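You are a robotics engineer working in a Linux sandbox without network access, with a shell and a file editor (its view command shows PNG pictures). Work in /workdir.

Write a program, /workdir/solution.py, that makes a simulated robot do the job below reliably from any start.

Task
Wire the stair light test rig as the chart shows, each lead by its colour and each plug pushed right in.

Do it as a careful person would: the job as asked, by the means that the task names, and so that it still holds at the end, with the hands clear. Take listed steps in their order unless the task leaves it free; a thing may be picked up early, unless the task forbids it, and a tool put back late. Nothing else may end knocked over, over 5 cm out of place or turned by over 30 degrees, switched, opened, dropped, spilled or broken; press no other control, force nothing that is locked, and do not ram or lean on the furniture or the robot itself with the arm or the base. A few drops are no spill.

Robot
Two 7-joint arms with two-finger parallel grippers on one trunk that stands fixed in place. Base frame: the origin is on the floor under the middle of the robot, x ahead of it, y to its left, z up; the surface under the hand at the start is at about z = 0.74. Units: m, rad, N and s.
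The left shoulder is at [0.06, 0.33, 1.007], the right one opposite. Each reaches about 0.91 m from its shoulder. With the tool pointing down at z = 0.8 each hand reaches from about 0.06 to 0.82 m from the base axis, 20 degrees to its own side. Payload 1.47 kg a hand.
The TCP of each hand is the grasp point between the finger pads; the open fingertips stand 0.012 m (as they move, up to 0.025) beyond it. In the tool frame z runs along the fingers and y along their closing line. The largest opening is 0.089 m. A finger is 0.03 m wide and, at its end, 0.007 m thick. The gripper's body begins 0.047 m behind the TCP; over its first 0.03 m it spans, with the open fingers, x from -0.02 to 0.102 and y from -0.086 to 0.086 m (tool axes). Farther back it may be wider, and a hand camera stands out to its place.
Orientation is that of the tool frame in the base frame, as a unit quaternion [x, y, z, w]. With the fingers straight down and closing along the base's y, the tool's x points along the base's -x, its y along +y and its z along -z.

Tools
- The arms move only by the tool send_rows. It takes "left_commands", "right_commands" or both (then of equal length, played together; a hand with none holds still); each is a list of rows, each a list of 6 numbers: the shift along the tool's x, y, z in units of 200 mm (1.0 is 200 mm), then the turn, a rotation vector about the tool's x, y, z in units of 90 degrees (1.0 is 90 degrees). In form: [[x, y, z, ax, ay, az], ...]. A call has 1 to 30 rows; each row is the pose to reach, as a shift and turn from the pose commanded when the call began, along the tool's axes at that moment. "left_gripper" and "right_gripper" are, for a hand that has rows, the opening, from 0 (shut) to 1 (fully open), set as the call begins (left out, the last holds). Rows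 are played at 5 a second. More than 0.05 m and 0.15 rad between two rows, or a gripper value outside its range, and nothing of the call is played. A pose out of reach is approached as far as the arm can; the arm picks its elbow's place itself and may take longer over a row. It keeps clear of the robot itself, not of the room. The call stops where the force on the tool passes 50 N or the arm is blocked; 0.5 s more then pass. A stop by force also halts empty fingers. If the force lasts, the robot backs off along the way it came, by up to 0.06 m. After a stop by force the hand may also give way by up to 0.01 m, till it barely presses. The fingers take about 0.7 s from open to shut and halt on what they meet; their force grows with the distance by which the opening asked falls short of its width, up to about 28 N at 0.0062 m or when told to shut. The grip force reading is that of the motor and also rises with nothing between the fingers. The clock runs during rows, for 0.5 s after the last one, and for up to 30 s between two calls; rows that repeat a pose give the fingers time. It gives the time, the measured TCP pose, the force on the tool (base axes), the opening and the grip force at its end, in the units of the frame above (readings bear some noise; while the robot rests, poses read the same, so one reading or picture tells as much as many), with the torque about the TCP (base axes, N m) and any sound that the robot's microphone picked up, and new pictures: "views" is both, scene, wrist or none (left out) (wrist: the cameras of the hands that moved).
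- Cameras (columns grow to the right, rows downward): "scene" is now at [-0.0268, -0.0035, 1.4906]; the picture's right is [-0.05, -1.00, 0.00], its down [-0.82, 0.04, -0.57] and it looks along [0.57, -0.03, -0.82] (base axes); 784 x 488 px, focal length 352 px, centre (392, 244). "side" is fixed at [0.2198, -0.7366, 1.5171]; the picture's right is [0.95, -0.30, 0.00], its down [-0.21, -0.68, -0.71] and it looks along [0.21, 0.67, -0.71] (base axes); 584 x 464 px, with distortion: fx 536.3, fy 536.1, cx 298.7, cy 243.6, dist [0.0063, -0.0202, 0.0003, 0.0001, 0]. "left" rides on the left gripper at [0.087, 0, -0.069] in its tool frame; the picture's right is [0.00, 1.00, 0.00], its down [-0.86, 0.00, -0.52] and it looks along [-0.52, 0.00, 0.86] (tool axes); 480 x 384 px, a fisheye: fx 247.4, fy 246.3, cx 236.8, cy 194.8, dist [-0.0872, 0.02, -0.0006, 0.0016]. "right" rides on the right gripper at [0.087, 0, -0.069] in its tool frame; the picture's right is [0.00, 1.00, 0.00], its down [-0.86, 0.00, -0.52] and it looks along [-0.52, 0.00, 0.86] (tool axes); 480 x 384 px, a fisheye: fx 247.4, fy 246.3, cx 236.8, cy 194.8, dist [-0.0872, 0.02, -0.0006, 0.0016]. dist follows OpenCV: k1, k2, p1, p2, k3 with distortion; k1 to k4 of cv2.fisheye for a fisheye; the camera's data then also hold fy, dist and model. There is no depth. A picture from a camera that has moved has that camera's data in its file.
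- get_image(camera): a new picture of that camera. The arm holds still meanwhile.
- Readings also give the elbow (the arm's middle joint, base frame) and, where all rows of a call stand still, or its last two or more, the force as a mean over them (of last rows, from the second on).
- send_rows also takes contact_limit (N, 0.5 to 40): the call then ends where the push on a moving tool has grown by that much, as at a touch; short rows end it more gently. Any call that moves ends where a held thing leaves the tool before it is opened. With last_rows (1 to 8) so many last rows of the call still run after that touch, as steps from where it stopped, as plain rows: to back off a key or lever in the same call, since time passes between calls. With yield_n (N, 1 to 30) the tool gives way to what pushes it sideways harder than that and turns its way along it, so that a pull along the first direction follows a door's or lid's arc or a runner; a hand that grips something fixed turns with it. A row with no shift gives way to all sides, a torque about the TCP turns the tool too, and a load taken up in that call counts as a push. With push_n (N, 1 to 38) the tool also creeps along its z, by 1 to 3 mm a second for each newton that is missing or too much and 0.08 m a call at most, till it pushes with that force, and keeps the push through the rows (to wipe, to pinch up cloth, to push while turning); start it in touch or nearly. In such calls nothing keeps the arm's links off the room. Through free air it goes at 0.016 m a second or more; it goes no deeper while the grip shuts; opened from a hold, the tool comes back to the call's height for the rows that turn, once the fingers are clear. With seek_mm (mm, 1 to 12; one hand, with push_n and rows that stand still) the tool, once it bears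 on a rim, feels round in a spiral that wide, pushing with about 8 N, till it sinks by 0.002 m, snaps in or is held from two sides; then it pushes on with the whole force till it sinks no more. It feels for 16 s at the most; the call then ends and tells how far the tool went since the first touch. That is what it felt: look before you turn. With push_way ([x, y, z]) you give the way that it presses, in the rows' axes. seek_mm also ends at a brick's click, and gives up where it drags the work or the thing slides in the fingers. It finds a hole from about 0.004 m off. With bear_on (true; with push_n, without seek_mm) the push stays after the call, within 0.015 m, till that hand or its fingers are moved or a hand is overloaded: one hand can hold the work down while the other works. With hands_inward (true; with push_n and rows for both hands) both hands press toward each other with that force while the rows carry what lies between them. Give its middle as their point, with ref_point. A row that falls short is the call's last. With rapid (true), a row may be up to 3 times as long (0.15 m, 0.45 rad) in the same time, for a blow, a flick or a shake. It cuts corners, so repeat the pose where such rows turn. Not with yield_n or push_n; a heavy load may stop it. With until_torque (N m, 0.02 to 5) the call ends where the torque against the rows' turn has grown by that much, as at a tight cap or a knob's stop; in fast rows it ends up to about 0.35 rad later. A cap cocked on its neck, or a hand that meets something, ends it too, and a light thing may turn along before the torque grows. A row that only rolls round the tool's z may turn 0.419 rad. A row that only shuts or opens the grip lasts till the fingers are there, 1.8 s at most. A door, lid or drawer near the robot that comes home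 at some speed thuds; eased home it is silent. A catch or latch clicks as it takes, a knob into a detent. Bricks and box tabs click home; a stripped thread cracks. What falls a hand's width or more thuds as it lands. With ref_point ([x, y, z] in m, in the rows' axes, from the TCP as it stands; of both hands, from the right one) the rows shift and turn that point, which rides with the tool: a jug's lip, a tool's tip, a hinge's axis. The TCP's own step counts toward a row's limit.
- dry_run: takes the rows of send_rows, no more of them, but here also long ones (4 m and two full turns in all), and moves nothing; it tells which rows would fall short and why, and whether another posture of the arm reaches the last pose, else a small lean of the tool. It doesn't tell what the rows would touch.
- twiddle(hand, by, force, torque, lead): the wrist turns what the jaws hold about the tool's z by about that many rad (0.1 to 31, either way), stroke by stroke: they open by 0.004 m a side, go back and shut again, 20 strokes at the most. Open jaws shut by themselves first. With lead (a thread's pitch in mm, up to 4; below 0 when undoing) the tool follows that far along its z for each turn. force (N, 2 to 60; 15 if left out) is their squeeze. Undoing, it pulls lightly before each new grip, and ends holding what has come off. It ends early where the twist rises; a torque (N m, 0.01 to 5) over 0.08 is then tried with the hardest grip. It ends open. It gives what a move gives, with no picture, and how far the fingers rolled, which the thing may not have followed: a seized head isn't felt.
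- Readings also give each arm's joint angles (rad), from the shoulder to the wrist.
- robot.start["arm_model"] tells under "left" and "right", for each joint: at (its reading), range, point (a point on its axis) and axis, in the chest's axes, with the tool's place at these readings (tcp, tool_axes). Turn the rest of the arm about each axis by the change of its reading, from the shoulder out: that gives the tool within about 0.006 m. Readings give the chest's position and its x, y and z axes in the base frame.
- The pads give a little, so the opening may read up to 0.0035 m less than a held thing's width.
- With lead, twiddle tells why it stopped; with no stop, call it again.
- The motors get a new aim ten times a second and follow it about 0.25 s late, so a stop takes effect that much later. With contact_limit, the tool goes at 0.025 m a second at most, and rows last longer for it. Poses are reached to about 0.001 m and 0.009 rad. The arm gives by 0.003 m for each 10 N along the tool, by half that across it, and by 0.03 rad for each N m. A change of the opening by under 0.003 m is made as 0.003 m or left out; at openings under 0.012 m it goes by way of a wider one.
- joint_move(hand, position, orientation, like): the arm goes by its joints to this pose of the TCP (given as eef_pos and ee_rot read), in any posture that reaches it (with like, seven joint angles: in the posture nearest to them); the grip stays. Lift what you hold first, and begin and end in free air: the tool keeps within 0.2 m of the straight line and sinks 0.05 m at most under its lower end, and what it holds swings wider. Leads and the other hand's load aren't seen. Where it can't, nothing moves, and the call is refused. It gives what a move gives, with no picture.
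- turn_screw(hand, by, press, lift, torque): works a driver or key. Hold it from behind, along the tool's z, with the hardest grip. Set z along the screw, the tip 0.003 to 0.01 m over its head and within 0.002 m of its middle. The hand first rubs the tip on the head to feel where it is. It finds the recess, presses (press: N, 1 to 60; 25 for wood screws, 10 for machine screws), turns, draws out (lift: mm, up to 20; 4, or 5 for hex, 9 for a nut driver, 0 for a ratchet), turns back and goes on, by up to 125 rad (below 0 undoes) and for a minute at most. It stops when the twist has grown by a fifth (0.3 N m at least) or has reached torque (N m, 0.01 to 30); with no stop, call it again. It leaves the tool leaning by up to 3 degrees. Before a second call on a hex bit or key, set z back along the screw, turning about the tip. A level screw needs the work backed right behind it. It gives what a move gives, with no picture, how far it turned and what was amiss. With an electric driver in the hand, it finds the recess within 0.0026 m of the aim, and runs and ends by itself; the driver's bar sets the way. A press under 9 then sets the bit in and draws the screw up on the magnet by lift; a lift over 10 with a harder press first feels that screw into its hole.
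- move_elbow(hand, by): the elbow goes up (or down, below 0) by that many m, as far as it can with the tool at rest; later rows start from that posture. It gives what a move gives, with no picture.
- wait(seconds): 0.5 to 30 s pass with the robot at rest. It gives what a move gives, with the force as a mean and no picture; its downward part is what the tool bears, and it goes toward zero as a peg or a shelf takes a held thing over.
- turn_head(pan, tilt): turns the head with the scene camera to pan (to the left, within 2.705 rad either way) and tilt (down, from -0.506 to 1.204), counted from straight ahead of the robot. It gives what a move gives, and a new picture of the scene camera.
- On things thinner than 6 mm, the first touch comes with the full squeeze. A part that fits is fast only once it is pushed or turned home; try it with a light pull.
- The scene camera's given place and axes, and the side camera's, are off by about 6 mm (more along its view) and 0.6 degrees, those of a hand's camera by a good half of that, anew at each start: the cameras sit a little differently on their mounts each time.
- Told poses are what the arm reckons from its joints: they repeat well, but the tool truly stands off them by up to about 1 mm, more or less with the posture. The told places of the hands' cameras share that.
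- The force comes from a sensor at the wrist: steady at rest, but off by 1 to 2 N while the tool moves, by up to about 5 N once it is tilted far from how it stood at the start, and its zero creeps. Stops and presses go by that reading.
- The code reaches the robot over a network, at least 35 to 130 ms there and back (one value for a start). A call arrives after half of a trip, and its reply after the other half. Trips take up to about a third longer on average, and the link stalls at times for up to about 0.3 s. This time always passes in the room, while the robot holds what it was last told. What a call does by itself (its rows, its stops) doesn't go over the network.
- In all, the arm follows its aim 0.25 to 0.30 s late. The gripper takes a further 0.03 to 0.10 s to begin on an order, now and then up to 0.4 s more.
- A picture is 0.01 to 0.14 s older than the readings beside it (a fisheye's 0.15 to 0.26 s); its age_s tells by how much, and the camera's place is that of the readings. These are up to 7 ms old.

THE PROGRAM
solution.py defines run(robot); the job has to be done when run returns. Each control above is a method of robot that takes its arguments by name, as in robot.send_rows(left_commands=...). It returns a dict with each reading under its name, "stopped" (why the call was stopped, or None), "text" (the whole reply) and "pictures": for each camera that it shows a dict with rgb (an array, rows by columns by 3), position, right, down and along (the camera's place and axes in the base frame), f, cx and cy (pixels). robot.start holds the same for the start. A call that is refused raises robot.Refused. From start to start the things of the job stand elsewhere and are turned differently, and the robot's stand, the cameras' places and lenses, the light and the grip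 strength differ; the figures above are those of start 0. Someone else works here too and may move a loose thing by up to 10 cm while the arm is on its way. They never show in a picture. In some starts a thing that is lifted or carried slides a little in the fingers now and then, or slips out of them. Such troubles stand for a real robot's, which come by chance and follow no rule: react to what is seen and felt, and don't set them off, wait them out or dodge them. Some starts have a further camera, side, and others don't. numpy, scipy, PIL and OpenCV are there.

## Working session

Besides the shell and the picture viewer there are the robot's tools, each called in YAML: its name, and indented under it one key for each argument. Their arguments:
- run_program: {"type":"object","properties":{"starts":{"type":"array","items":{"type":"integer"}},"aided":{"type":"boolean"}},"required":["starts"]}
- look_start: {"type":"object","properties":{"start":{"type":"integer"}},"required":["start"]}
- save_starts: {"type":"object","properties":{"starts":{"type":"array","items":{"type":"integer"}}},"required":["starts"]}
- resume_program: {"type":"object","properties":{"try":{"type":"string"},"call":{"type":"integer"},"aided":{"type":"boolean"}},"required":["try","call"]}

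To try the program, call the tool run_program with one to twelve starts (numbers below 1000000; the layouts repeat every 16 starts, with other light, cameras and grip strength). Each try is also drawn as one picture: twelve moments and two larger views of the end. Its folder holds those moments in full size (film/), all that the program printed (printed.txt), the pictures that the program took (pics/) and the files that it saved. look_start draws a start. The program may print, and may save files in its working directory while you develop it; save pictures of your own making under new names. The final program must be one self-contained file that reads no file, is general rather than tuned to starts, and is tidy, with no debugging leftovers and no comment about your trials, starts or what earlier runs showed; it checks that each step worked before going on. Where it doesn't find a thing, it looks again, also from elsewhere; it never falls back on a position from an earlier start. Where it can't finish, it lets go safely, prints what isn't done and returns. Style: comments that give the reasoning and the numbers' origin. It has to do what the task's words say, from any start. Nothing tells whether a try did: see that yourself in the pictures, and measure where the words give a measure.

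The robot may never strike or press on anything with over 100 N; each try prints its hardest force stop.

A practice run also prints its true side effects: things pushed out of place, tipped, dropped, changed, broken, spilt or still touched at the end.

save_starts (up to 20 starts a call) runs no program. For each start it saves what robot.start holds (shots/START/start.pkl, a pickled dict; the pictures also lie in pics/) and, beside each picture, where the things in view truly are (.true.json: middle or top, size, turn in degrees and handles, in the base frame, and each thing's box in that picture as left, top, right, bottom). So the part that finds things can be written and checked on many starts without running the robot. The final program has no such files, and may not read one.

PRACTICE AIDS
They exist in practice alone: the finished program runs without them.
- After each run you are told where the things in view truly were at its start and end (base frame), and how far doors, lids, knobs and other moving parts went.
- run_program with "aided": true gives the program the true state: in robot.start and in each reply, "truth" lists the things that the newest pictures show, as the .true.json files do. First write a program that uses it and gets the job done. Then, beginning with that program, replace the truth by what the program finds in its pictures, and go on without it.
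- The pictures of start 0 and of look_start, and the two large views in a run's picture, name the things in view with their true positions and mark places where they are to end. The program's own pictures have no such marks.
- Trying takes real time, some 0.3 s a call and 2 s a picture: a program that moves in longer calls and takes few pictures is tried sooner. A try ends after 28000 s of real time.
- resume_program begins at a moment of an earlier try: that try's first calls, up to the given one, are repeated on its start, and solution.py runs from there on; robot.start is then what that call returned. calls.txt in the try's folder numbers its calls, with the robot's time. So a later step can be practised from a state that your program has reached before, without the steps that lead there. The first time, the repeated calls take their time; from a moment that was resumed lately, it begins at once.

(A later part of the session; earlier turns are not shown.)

run_program:
  starts: [208,214,217,218,211,209,210,213,219,221,222,223]

```text
start 208: the program ran to its end; ended at 1105 s after 663 calls; force stops 0; side effects: none; picture: runs/024_start208/film.png
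truly, at the start (base frame, m): red lead middle [0.376, 0.028, 0.751]; red plug middle [0.494, 0.05, 0.755], turned 90.0 degrees; red plug middle [0.494, 0.006, 0.755], turned 90.0 degrees; yellow lead middle [0.376, 0.244, 0.751]; yellow plug middle [0.494, 0.266, 0.755], turned 90.0 degrees; yellow plug middle [0.494, 0.222, 0.755], turned 90.0 degrees; white lead middle [0.375, -0.296, 0.751]; white plug middle [0.494, -0.274, 0.755], turned 90.0 degrees; white plug middle [0.494, -0.318, 0.755], turned 90.0 degrees; blue lead middle [0.375, -0.08, 0.751]; blue plug middle [0.494, -0.058, 0.755], turned 90.0 degrees; blue plug middle [0.494, -0.102, 0.755], turned 90.0 degrees; green lead middle [0.375, -0.404, 0.751]; green plug middle [0.494, -0.382, 0.755], turned 90.0 degrees; green plug middle [0.494, -0.426, 0.755], turned 90.0 degrees; orange lead middle [0.376, 0.136, 0.751]
truly, at the end (base frame, m): red lead middle [0.451, 0.132, 0.767]; red plug middle [0.556, 0.21, 0.79], turned 91.0 degrees; red plug middle [0.555, 0.08, 0.79], turned 90.0 degrees; yellow lead middle [0.465, 0.076, 0.775]; yellow plug middle [0.555, -0.026, 0.79], turned 90.0 degrees; yellow plug middle [0.556, 0.174, 0.79], turned 90.0 degrees; white lead middle [0.485, 0.073, 0.781]; white plug middle [0.555, -0.061, 0.79], turned 89.0 degrees; white plug middle [0.555, 0.138, 0.79], turned 90.0 degrees; blue lead middle [0.459, -0.078, 0.772]; blue plug middle [0.556, 0.044, 0.79], turned 90.0 degrees; blue plug middle [0.555, -0.204, 0.79], turned 90.0 degrees; green lead middle [0.464, -0.198, 0.775]; green plug middle [0.556, -0.298, 0.79], turned 90.0 degrees; green plug middle [0.556, -0.098, 0.79], turned 90.0 degrees; orange lead middle [0.467, -0.232, 0.773]
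14 of 14 plugs are right in.

start 214: the program ran to its end; ended at 1146 s after 686 calls; force stops 0; side effects: none; picture: runs/024_start214/film.png
truly, at the start (base frame, m): red lead middle [0.526, -0.022, 0.751]; red plug middle [0.644, 0.0, 0.755], turned 90.0 degrees; red plug middle [0.644, -0.044, 0.755], turned 90.0 degrees; yellow lead middle [0.526, 0.194, 0.751]; yellow plug middle [0.644, 0.216, 0.755], turned 90.0 degrees; yellow plug middle [0.644, 0.172, 0.755], turned 90.0 degrees; white lead middle [0.525, -0.346, 0.751]; white plug middle [0.644, -0.324, 0.755], turned 90.0 degrees; white plug middle [0.644, -0.368, 0.755], turned 90.0 degrees; blue lead middle [0.525, -0.13, 0.751]; blue plug middle [0.644, -0.108, 0.755], turned 90.0 degrees; blue plug middle [0.644, -0.152, 0.755], turned 90.0 degrees; green lead middle [0.526, -0.454, 0.751]; green plug middle [0.644, -0.432, 0.755], turned 90.0 degrees; green plug middle [0.644, -0.476, 0.755], turned 90.0 degrees; orange lead middle [0.526, 0.086, 0.751]
truly, at the end (base frame, m): red lead middle [0.602, 0.081, 0.767]; red plug middle [0.703, 0.16, 0.79], turned 91.0 degrees; red plug middle [0.704, 0.031, 0.79], turned 90.0 degrees; yellow lead middle [0.614, 0.026, 0.774]; yellow plug middle [0.703, -0.075, 0.79], turned 90.0 degrees; yellow plug middle [0.704, 0.124, 0.79], turned 90.0 degrees; white lead middle [0.635, 0.021, 0.78]; white plug middle [0.704, -0.111, 0.79], turned 89.0 degrees; white plug middle [0.704, 0.089, 0.79], turned 90.0 degrees; blue lead middle [0.607, -0.128, 0.772]; blue plug middle [0.703, -0.006, 0.79], turned 90.0 degrees; blue plug middle [0.704, -0.253, 0.79], turned 90.0 degrees; green lead middle [0.612, -0.247, 0.775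]; green plug middle [0.703, -0.347, 0.79], turned 90.0 degrees; green plug middle [0.703, -0.147, 0.79], turned 90.0 degrees; orange lead middle [0.616, -0.282, 0.772]
14 of 14 plugs are right in.

start 217: the program ran to its end; ended at 1086 s after 632 calls; force stops 0; side effects: none; picture: runs/024_start217/film.png
truly, at the start (base frame, m): red lead middle [0.376, 0.128, 0.751]; red plug middle [0.494, 0.15, 0.755], turned 90.0 degrees; red plug middle [0.494, 0.106, 0.755], turned 90.0 degrees; yellow lead middle [0.376, 0.344, 0.751]; yellow plug middle [0.494, 0.366, 0.755], turned 90.0 degrees; yellow plug middle [0.494, 0.322, 0.755], turned 90.0 degrees; white lead middle [0.375, -0.196, 0.751]; white plug middle [0.494, -0.174, 0.755], turned 90.0 degrees; white plug middle [0.494, -0.218, 0.755], turned 90.0 degrees; blue lead middle [0.375, 0.02, 0.751]; blue plug middle [0.494, 0.042, 0.755], turned 90.0 degrees; blue plug middle [0.494, -0.002, 0.755], turned 90.0 degrees; green lead middle [0.375, -0.304, 0.751]; green plug middle [0.494, -0.282, 0.755], turned 90.0 degrees; green plug middle [0.494, -0.326, 0.755], turned 90.0 degrees; orange lead middle [0.376, 0.236, 0.751]
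truly, at the end (base frame, m): red lead middle [0.454, 0.226, 0.763]; red plug middle [0.556, 0.31, 0.79], turned 91.0 degrees; red plug middle [0.556, 0.18, 0.79], turned 90.0 degrees; yellow lead middle [0.466, 0.176, 0.773]; yellow plug middle [0.555, 0.074, 0.79], turned 90.0 degrees; yellow plug middle [0.555, 0.274, 0.79], turned 90.0 degrees; white lead middle [0.484, 0.176, 0.774]; white plug middle [0.556, 0.038, 0.79], turned 89.0 degrees; white plug middle [0.556, 0.238, 0.79], turned 90.0 degrees; blue lead middle [0.459, 0.02, 0.771]; blue plug middle [0.555, 0.144, 0.79], turned 90.0 degrees; blue plug middle [0.556, -0.104, 0.79], turned 90.0 degrees; green lead middle [0.464, -0.099, 0.776]; green plug middle [0.555, -0.198, 0.79], turned 90.0 degrees; green plug middle [0.556, 0.001, 0.79], turned 91.0 degrees; orange lead middle [0.466, -0.133, 0.773]
14 of 14 plugs are right in.

start 218: the program ran to its end; ended at 1075 s after 673 calls; force stops 0; side effects: none; picture: runs/024_start218/film.png
truly, at the start (base frame, m): red lead middle [0.476, 0.078, 0.751]; red plug middle [0.594, 0.1, 0.755], turned 90.0 degrees; red plug middle [0.594, 0.056, 0.755], turned 90.0 degrees; yellow lead middle [0.476, 0.294, 0.751]; yellow plug middle [0.594, 0.316, 0.755], turned 90.0 degrees; yellow plug middle [0.594, 0.272, 0.755], turned 90.0 degrees; white lead middle [0.475, -0.246, 0.751]; white plug middle [0.594, -0.224, 0.755], turned 90.0 degrees; white plug middle [0.594, -0.268, 0.755], turned 90.0 degrees; blue lead middle [0.475, -0.03, 0.751]; blue plug middle [0.594, -0.008, 0.755], turned 90.0 degrees; blue plug middle [0.594, -0.052, 0.755], turned 90.0 degrees; green lead middle [0.475, -0.354, 0.751]; green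 plug middle [0.594, -0.332, 0.755], turned 90.0 degrees; green plug middle [0.594, -0.376, 0.755], turned 90.0 degrees; orange lead middle [0.476, 0.186, 0.751]
truly, at the end (base frame, m): red lead middle [0.552, 0.177, 0.763]; red plug middle [0.656, 0.259, 0.79], turned 91.0 degrees; red plug middle [0.654, 0.13, 0.79], turned 90.0 degrees; yellow lead middle [0.566, 0.127, 0.773]; yellow plug middle [0.656, 0.024, 0.79], turned 90.0 degrees; yellow plug middle [0.656, 0.224, 0.79], turned 90.0 degrees; white lead middle [0.581, 0.126, 0.774]; white plug middle [0.654, -0.012, 0.79], turned 89.0 degrees; white plug middle [0.656, 0.188, 0.79], turned 90.0 degrees; blue lead middle [0.559, -0.03, 0.771]; blue plug middle [0.656, 0.094, 0.79], turned 90.0 degrees; blue plug middle [0.655, -0.154, 0.79], turned 90.0 degrees; green lead middle [0.564, -0.148, 0.775]; green plug middle [0.655, -0.248, 0.79], turned 90.0 degrees; green plug middle [0.655, -0.048, 0.79], turned 90.0 degrees; orange lead middle [0.566, -0.183, 0.772]
14 of 14 plugs are right in.

start 211: the program ran to its end; ended at 1197 s after 725 calls; force stops 0; side effects: none; picture: runs/024_start211/film.png
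truly, at the start (base frame, m): red lead middle [0.534, 0.133, 0.751]; red plug middle [0.652, 0.155, 0.755], turned 89.0 degrees; red plug middle [0.652, 0.111, 0.755], turned 89.0 degrees; yellow lead middle [0.536, 0.349, 0.751]; yellow plug middle [0.654, 0.371, 0.755], turned 89.0 degrees; yellow plug middle [0.654, 0.327, 0.755], turned 89.0 degrees; white lead middle [0.53, -0.19, 0.751]; white plug middle [0.649, -0.169, 0.755], turned 89.0 degrees; white plug middle [0.649, -0.213, 0.755], turned 89.0 degrees; blue lead middle [0.532, 0.026, 0.751]; blue plug middle [0.651, 0.047, 0.755], turned 89.0 degrees; blue plug middle [0.651, 0.003, 0.755], turned 89.0 degrees; green lead middle [0.529, -0.298, 0.751]; green plug middle [0.648, -0.277, 0.755], turned 89.0 degrees; green plug middle [0.648, -0.321, 0.755], turned 89.0 degrees; orange lead middle [0.535, 0.241, 0.751]
truly, at the end (base frame, m): red lead middle [0.61, 0.231, 0.763]; red plug middle [0.714, 0.313, 0.79], turned 90.0 degrees; red plug middle [0.712, 0.184, 0.79], turned 89.0 degrees; yellow lead middle [0.624, 0.181, 0.773]; yellow plug middle [0.712, 0.078, 0.79], turned 89.0 degrees; yellow plug middle [0.714, 0.277, 0.79], turned 90.0 degrees; white lead middle [0.637, 0.181, 0.773]; white plug middle [0.711, 0.042, 0.79], turned 89.0 degrees; white plug middle [0.714, 0.242, 0.79], turned 89.0 degrees; blue lead middle [0.615, 0.025, 0.771]; blue plug middle [0.713, 0.147, 0.79], turned 90.0 degrees; blue plug middle [0.71, -0.1, 0.79], turned 89.0 degrees; green lead middle [0.618, -0.094, 0.775]; green plug middle [0.709, -0.194, 0.79], turned 89.0 degrees; green plug middle [0.71, 0.005, 0.79], turned 90.0 degrees; orange lead middle [0.62, -0.128, 0.774]
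14 of 14 plugs are right in.

start 209: the program ran to its end; ended at 1041 s after 668 calls; force stops 0; side effects: none; picture: runs/024_start209/film.png
truly, at the start (base frame, m): red lead middle [0.525, 0.03, 0.751]; red plug middle [0.643, 0.051, 0.755], turned 89.0 degrees; red plug middle [0.643, 0.007, 0.755], turned 89.0 degrees; yellow lead middle [0.527, 0.246, 0.751]; yellow plug middle [0.646, 0.267, 0.755], turned 89.0 degrees; yellow plug middle [0.645, 0.223, 0.755], turned 89.0 degrees; white lead middle [0.52, -0.294, 0.751]; white plug middle [0.639, -0.273, 0.755], turned 89.0 degrees; white plug middle [0.639, -0.317, 0.755], turned 89.0 degrees; blue lead middle [0.523, -0.078, 0.751]; blue plug middle [0.642, -0.057, 0.755], turned 89.0 degrees; blue plug middle [0.641, -0.101, 0.755], turned 89.0 degrees; green lead middle [0.519, -0.402, 0.751]; green plug middle [0.638, -0.381, 0.755], turned 89.0 degrees; green plug middle [0.637, -0.425, 0.755], turned 89.0 degrees; orange lead middle [0.526, 0.138, 0.751]
truly, at the end (base frame, m): red lead middle [0.603, 0.134, 0.768]; red plug middle [0.706, 0.21, 0.79], turned 90.0 degrees; red plug middle [0.704, 0.08, 0.79], turned 89.0 degrees; yellow lead middle [0.614, 0.077, 0.774]; yellow plug middle [0.702, -0.026, 0.79], turned 89.0 degrees; yellow plug middle [0.705, 0.174, 0.79], turned 90.0 degrees; white lead middle [0.632, 0.07, 0.779]; white plug middle [0.702, -0.061, 0.79], turned 89.0 degrees; white plug middle [0.705, 0.138, 0.79], turned 89.0 degrees; blue lead middle [0.606, -0.077, 0.772]; blue plug middle [0.704, 0.044, 0.79], turned 90.0 degrees; blue plug middle [0.7, -0.204, 0.79], turned 89.0 degrees; green lead middle [0.609, -0.197, 0.775]; green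 plug middle [0.699, -0.298, 0.79], turned 89.0 degrees; green plug middle [0.702, -0.098, 0.79], turned 89.0 degrees; orange lead middle [0.612, -0.231, 0.772]
14 of 14 plugs are right in.

start 210: the program ran to its end; ended at 1089 s after 655 calls; force stops 0; side effects: none; picture: runs/024_start210/film.png
truly, at the start (base frame, m): red lead middle [0.521, -0.011, 0.751]; red plug middle [0.639, 0.011, 0.755], turned 90.0 degrees; red plug middle [0.639, -0.033, 0.755], turned 90.0 degrees; yellow lead middle [0.523, 0.206, 0.751]; yellow plug middle [0.641, 0.227, 0.755], turned 90.0 degrees; yellow plug middle [0.641, 0.183, 0.755], turned 90.0 degrees; white lead middle [0.518, -0.334, 0.751]; white plug middle [0.637, -0.313, 0.755], turned 90.0 degrees; white plug middle [0.637, -0.357, 0.755], turned 90.0 degrees; blue lead middle [0.52, -0.118, 0.751]; blue plug middle [0.639, -0.097, 0.755], turned 90.0 degrees; blue plug middle [0.638, -0.141, 0.755], turned 90.0 degrees; green lead middle [0.518, -0.442, 0.751]; green plug middle [0.636, -0.421, 0.755], turned 90.0 degrees; green plug middle [0.636, -0.465, 0.755], turned 90.0 degrees; orange lead middle [0.522, 0.098, 0.751]
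truly, at the end (base frame, m): red lead middle [0.598, 0.09, 0.767]; red plug middle [0.701, 0.171, 0.79], turned 90.0 degrees; red plug middle [0.7, 0.041, 0.79], turned 90.0 degrees; yellow lead middle [0.609, 0.037, 0.773]; yellow plug middle [0.698, -0.065, 0.79], turned 89.0 degrees; yellow plug middle [0.699, 0.135, 0.79], turned 90.0 degrees; white lead middle [0.63, 0.032, 0.779]; white plug middle [0.699, -0.101, 0.79], turned 89.0 degrees; white plug middle [0.7, 0.099, 0.79], turned 90.0 degrees; blue lead middle [0.602, -0.117, 0.772]; blue plug middle [0.7, 0.005, 0.79], turned 90.0 degrees; blue plug middle [0.698, -0.243, 0.79], turned 89.0 degrees; green lead middle [0.605, -0.236, 0.775]; green plug middle [0.696, -0.337, 0.79], turned 89.0 degrees; green plug middle [0.698, -0.137, 0.79], turned 90.0 degrees; orange lead middle [0.608, -0.271, 0.772]
14 of 14 plugs are right in.

start 213: the program ran to its end; ended at 1121 s after 711 calls; force stops 0; side effects: none; picture: runs/024_start213/film.png
truly, at the start (base frame, m): red lead middle [0.52, 0.032, 0.751]; red plug middle [0.639, 0.055, 0.755], turned 90.0 degrees; red plug middle [0.639, 0.011, 0.755], turned 90.0 degrees; yellow lead middle [0.52, 0.248, 0.751]; yellow plug middle [0.638, 0.271, 0.755], turned 90.0 degrees; yellow plug middle [0.638, 0.227, 0.755], turned 90.0 degrees; white lead middle [0.521, -0.292, 0.751]; white plug middle [0.64, -0.269, 0.755], turned 90.0 degrees; white plug middle [0.64, -0.313, 0.755], turned 90.0 degrees; blue lead middle [0.52, -0.076, 0.751]; blue plug middle [0.639, -0.053, 0.755], turned 90.0 degrees; blue plug middle [0.639, -0.097, 0.755], turned 90.0 degrees; green lead middle [0.522, -0.4, 0.751]; green plug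 middle [0.64, -0.377, 0.755], turned 90.0 degrees; green plug middle [0.64, -0.421, 0.755], turned 90.0 degrees; orange lead middle [0.52, 0.14, 0.751]
truly, at the end (base frame, m): red lead middle [0.596, 0.135, 0.766]; red plug middle [0.698, 0.215, 0.79], turned 91.0 degrees; red plug middle [0.699, 0.085, 0.79], turned 90.0 degrees; yellow lead middle [0.61, 0.08, 0.773]; yellow plug middle [0.7, -0.021, 0.79], turned 90.0 degrees; yellow plug middle [0.699, 0.179, 0.79], turned 91.0 degrees; white lead middle [0.63, 0.077, 0.78]; white plug middle [0.7, -0.057, 0.79], turned 89.0 degrees; white plug middle [0.698, 0.143, 0.79], turned 90.0 degrees; blue lead middle [0.603, -0.075, 0.772]; blue plug middle [0.699, 0.049, 0.79], turned 91.0 degrees; blue plug middle [0.7, -0.199, 0.79], turned 90.0 degrees; green lead middle [0.608, -0.193, 0.775]; green plug middle [0.7, -0.293, 0.79], turned 90.0 degrees; green plug middle [0.7, -0.093, 0.79], turned 91.0 degrees; orange lead middle [0.611, -0.228, 0.772]
14 of 14 plugs are right in.

start 219: the program ran to its end; ended at 1115 s after 698 calls; force stops 0; side effects: none; picture: runs/024_start219/film.png
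truly, at the start (base frame, m): red lead middle [0.526, 0.178, 0.751]; red plug middle [0.644, 0.2, 0.755], turned 90.0 degrees; red plug middle [0.644, 0.156, 0.755], turned 90.0 degrees; yellow lead middle [0.526, 0.394, 0.751]; yellow plug middle [0.644, 0.416, 0.755], turned 90.0 degrees; yellow plug middle [0.644, 0.372, 0.755], turned 90.0 degrees; white lead middle [0.525, -0.146, 0.751]; white plug middle [0.644, -0.124, 0.755], turned 90.0 degrees; white plug middle [0.644, -0.168, 0.755], turned 90.0 degrees; blue lead middle [0.525, 0.07, 0.751]; blue plug middle [0.644, 0.092, 0.755], turned 90.0 degrees; blue plug middle [0.644, 0.048, 0.755], turned 90.0 degrees; green lead middle [0.525, -0.254, 0.751]; green plug middle [0.644, -0.232, 0.755], turned 90.0 degrees; green plug middle [0.644, -0.276, 0.755], turned 90.0 degrees; orange lead middle [0.526, 0.286, 0.751]
truly, at the end (base frame, m): red lead middle [0.602, 0.275, 0.763]; red plug middle [0.704, 0.36, 0.79], turned 91.0 degrees; red plug middle [0.704, 0.23, 0.79], turned 90.0 degrees; yellow lead middle [0.614, 0.227, 0.773]; yellow plug middle [0.704, 0.124, 0.79], turned 90.0 degrees; yellow plug middle [0.703, 0.324, 0.79], turned 90.0 degrees; white lead middle [0.632, 0.227, 0.774]; white plug middle [0.703, 0.088, 0.79], turned 89.0 degrees; white plug middle [0.704, 0.288, 0.79], turned 90.0 degrees; blue lead middle [0.608, 0.071, 0.771]; blue plug middle [0.704, 0.194, 0.79], turned 90.0 degrees; blue plug middle [0.704, -0.054, 0.79], turned 90.0 degrees; green lead middle [0.613, -0.048, 0.774]; green plug middle [0.705, -0.148, 0.79], turned 90.0 degrees; green plug middle [0.703, 0.052, 0.79], turned 90.0 degrees; orange lead middle [0.615, -0.083, 0.772]
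14 of 14 plugs are right in.

start 221: the program ran to its end; ended at 1081 s after 691 calls; force stops 0; side effects: none; picture: runs/024_start221/film.png
truly, at the start (base frame, m): red lead middle [0.419, 0.187, 0.751]; red plug middle [0.537, 0.21, 0.755], turned 90.0 degrees; red plug middle [0.537, 0.166, 0.755], turned 90.0 degrees; yellow lead middle [0.419, 0.403, 0.751]; yellow plug middle [0.537, 0.426, 0.755], turned 90.0 degrees; yellow plug middle [0.537, 0.382, 0.755], turned 90.0 degrees; white lead middle [0.419, -0.136, 0.751]; white plug middle [0.537, -0.114, 0.755], turned 90.0 degrees; white plug middle [0.537, -0.158, 0.755], turned 90.0 degrees; blue lead middle [0.419, 0.079, 0.751]; blue plug middle [0.537, 0.102, 0.755], turned 90.0 degrees; blue plug middle [0.537, 0.058, 0.755], turned 90.0 degrees; green lead middle [0.419, -0.244, 0.751]; green plug middle [0.537, -0.222, 0.755], turned 90.0 degrees; green plug middle [0.537, -0.266, 0.755], turned 90.0 degrees; orange lead middle [0.419, 0.295, 0.751]
truly, at the end (base frame, m): red lead middle [0.497, 0.292, 0.767]; red plug middle [0.599, 0.369, 0.79], turned 90.0 degrees; red plug middle [0.599, 0.239, 0.79], turned 90.0 degrees; yellow lead middle [0.509, 0.235, 0.775]; yellow plug middle [0.599, 0.133, 0.79], turned 90.0 degrees; yellow plug middle [0.598, 0.333, 0.79], turned 90.0 degrees; white lead middle [0.528, 0.229, 0.78]; white plug middle [0.599, 0.097, 0.79], turned 89.0 degrees; white plug middle [0.599, 0.297, 0.79], turned 90.0 degrees; blue lead middle [0.502, 0.081, 0.772]; blue plug middle [0.599, 0.203, 0.79], turned 90.0 degrees; blue plug middle [0.599, -0.045, 0.79], turned 90.0 degrees; green lead middle [0.507, -0.039, 0.775]; green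 plug middle [0.599, -0.139, 0.79], turned 90.0 degrees; green plug middle [0.599, 0.061, 0.79], turned 90.0 degrees; orange lead middle [0.509, -0.073, 0.773]
14 of 14 plugs are right in.

start 222: the program ran to its end; ended at 1079 s after 668 calls; force stops 0; side effects: none; picture: runs/024_start222/film.png
truly, at the start (base frame, m): red lead middle [0.489, 0.042, 0.751]; red plug middle [0.608, 0.06, 0.755], turned 88.0 degrees; red plug middle [0.606, 0.016, 0.755], turned 88.0 degrees; yellow lead middle [0.496, 0.258, 0.751]; yellow plug middle [0.615, 0.276, 0.755], turned 88.0 degrees; yellow plug middle [0.613, 0.232, 0.755], turned 88.0 degrees; white lead middle [0.477, -0.282, 0.751]; white plug middle [0.597, -0.264, 0.755], turned 88.0 degrees; white plug middle [0.595, -0.308, 0.755], turned 88.0 degrees; blue lead middle [0.485, -0.066, 0.751]; blue plug middle [0.604, -0.048, 0.755], turned 88.0 degrees; blue plug middle [0.602, -0.092, 0.755], turned 88.0 degrees; green lead middle [0.474, -0.39, 0.751]; green plug middle [0.593, -0.372, 0.755], turned 88.0 degrees; green plug middle [0.591, -0.416, 0.755], turned 88.0 degrees; orange lead middle [0.492, 0.15, 0.751]
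truly, at the end (base frame, m): red lead middle [0.568, 0.138, 0.763]; red plug middle [0.674, 0.218, 0.79], turned 89.0 degrees; red plug middle [0.669, 0.088, 0.79], turned 88.0 degrees; yellow lead middle [0.58, 0.088, 0.774]; yellow plug middle [0.665, -0.018, 0.79], turned 88.0 degrees; yellow plug middle [0.673, 0.182, 0.79], turned 88.0 degrees; white lead middle [0.598, 0.088, 0.774]; white plug middle [0.665, -0.054, 0.79], turned 87.0 degrees; white plug middle [0.671, 0.146, 0.79], turned 88.0 degrees; blue lead middle [0.567, -0.068, 0.771]; blue plug middle [0.668, 0.052, 0.79], turned 88.0 degrees; blue plug middle [0.659, -0.196, 0.79], turned 88.0 degrees; green lead middle [0.568, -0.187, 0.776]; green plug middle [0.656, -0.29, 0.79], turned 88.0 degrees; green plug middle [0.663, -0.09, 0.79], turned 89.0 degrees; orange lead middle [0.569, -0.221, 0.772]
14 of 14 plugs are right in.

start 223: the program ran to its end; ended at 1166 s after 705 calls; force stops 0; side effects: none; picture: runs/024_start223/film.png
truly, at the start (base frame, m): red lead middle [0.393, 0.034, 0.751]; red plug middle [0.512, 0.053, 0.755], turned 88.0 degrees; red plug middle [0.511, 0.009, 0.755], turned 88.0 degrees; yellow lead middle [0.4, 0.25, 0.751]; yellow plug middle [0.519, 0.269, 0.755], turned 88.0 degrees; yellow plug middle [0.517, 0.225, 0.755], turned 88.0 degrees; white lead middle [0.382, -0.289, 0.751]; white plug middle [0.502, -0.271, 0.755], turned 88.0 degrees; white plug middle [0.5, -0.315, 0.755], turned 88.0 degrees; blue lead middle [0.389, -0.073, 0.751]; blue plug middle [0.508, -0.055, 0.755], turned 88.0 degrees; blue plug middle [0.507, -0.099, 0.755], turned 88.0 degrees; green lead middle [0.379, -0.397, 0.751]; green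 plug middle [0.498, -0.379, 0.755], turned 88.0 degrees; green plug middle [0.497, -0.423, 0.755], turned 88.0 degrees; orange lead middle [0.396, 0.142, 0.751]
truly, at the end (base frame, m): red lead middle [0.474, 0.131, 0.763]; red plug middle [0.579, 0.211, 0.79], turned 89.0 degrees; red plug middle [0.575, 0.081, 0.79], turned 88.0 degrees; yellow lead middle [0.485, 0.081, 0.773]; yellow plug middle [0.571, -0.025, 0.79], turned 88.0 degrees; yellow plug middle [0.578, 0.175, 0.79], turned 88.0 degrees; white lead middle [0.505, 0.079, 0.776]; white plug middle [0.57, -0.061, 0.79], turned 87.0 degrees; white plug middle [0.577, 0.139, 0.79], turned 88.0 degrees; blue lead middle [0.474, -0.075, 0.771]; blue plug middle [0.574, 0.045, 0.79], turned 89.0 degrees; blue plug middle [0.566, -0.203, 0.79], turned 88.0 degrees; green lead middle [0.474, -0.194, 0.775]; green plug middle [0.562, -0.297, 0.79], turned 88.0 degrees; green plug middle [0.569, -0.097, 0.79], turned 89.0 degrees; orange lead middle [0.476, -0.229, 0.773]
14 of 14 plugs are right in.
```

```bash
cd /workdir/runs; ls 024_start208 024_start208/film; ls 024_start208/pics | wc -l; ls 024_start208/pics | tail -12; cat 024_start*/printed.txt; python3 -c "
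from PIL import Image
import glob
for f in sorted(glob.glob('024_start208/film/*'))+['024_start208/film.png']:
    try: print(f, Image.open(f).size)
    except Exception as e: pass"
```

```text
024_start208:
calls.txt
film
film.png
pics
printed.txt
solution.py

024_start208/film:
00_0s.png
01_43s.png
02_74s.png
03_130s.png
04_198s.png
05_287s.png
06_353s.png
07_516s.png
08_714s.png
09_935s.png
10_1020s.png
11_1105s.png
220
700_right.json
700_right.png
703_scene.json
703_scene.png
705_right.json
705_right.png
707_right.json
707_right.png
710_left.json
710_left.png
712_left.json
712_left.png
14 of 14 plugs are right in.
14 of 14 plugs are right in.
14 of 14 plugs are right in.
14 of 14 plugs are right in.
14 of 14 plugs are right in.
14 of 14 plugs are right in.
14 of 14 plugs are right in.
14 of 14 plugs are right in.
14 of 14 plugs are right in.
14 of 14 plugs are right in.
14 of 14 plugs are right in.
14 of 14 plugs are right in.
024_start208/film/00_0s.png (640, 400)
024_start208/film/01_43s.png (640, 400)
024_start208/film/02_74s.png (640, 400)
024_start208/film/03_130s.png (640, 400)
024_start208/film/04_198s.png (640, 400)
024_start208/film/05_287s.png (640, 400)
024_start208/film/06_353s.png (640, 400)
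024_start208/film/07_516s.png (640, 400)
024_start208/film/08_714s.png (640, 400)
024_start208/film/09_935s.png (640, 400)
024_start208/film/10_1020s.png (640, 400)
024_start208/film/11_1105s.png (640, 400)
024_start208/film.png (1280, 1000)
```

View /workdir/runs/024_start208/film.png

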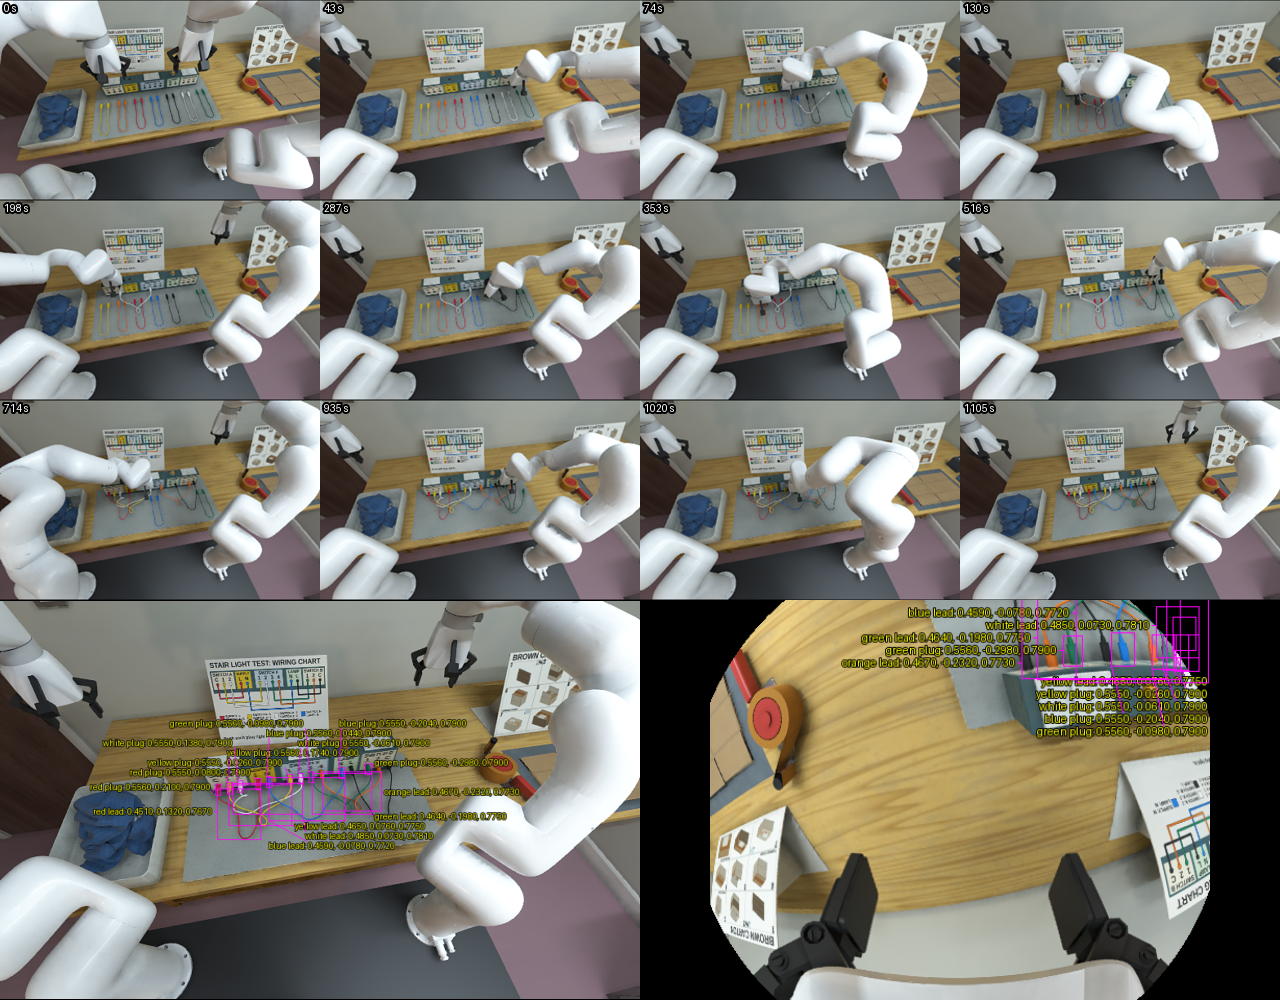

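```bash
cd /workdir/runs; cat > /tmp/m.py <<'E'
import glob,sys,os
from PIL import Image, ImageDraw
starts=[208, 214, 217, 218, 211, 209, 210, 213, 219, 221, 222, 223]
for k in range(4):
    sheet=Image.new('RGB',(4*480,3*384))
    for r,s in enumerate(starts[3*k:3*k+3]):
        fs=sorted(f for f in glob.glob(f'024_start{s}/pics/*.png') if 'left' in f or 'right' in f)[-4:]
        print(s,[os.path.basename(f) for f in fs])
        for c,f in enumerate(fs[::-1]):
            im=Image.open(f).convert('RGB').rotate(180)
            ImageDraw.Draw(im).text((4,4),f'{s} {os.path.basename(f)}',fill=(255,255,0))
            sheet.paste(im,(c*480,r*384))
    sheet.save(f'/workdir/v/end{k}.png')
E
python3 /tmp/m.py
```

```text
208 ['705_right.png', '707_right.png', '710_left.png', '712_left.png']
214 ['730_right.png', '732_right.png', '735_left.png', '737_left.png']
217 ['675_right.png', '677_right.png', '680_left.png', '682_left.png']
218 ['715_left.png', '717_left.png', '720_right.png', '722_right.png']
211 ['772_right.png', '774_right.png', '777_left.png', '779_left.png']
209 ['710_left.png', '712_left.png', '715_right.png', '717_right.png']
210 ['700_left.png', '702_left.png', '705_right.png', '707_right.png']
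213 ['756_right.png', '758_right.png', '761_left.png', '763_left.png']
219 ['743_left.png', '745_left.png', '748_right.png', '750_right.png']
221 ['734_right.png', '736_right.png', '739_left.png', '741_left.png']
222 ['712_left.png', '714_left.png', '717_right.png', '719_right.png']
223 ['750_right.png', '752_right.png', '755_left.png', '757_left.png']
```

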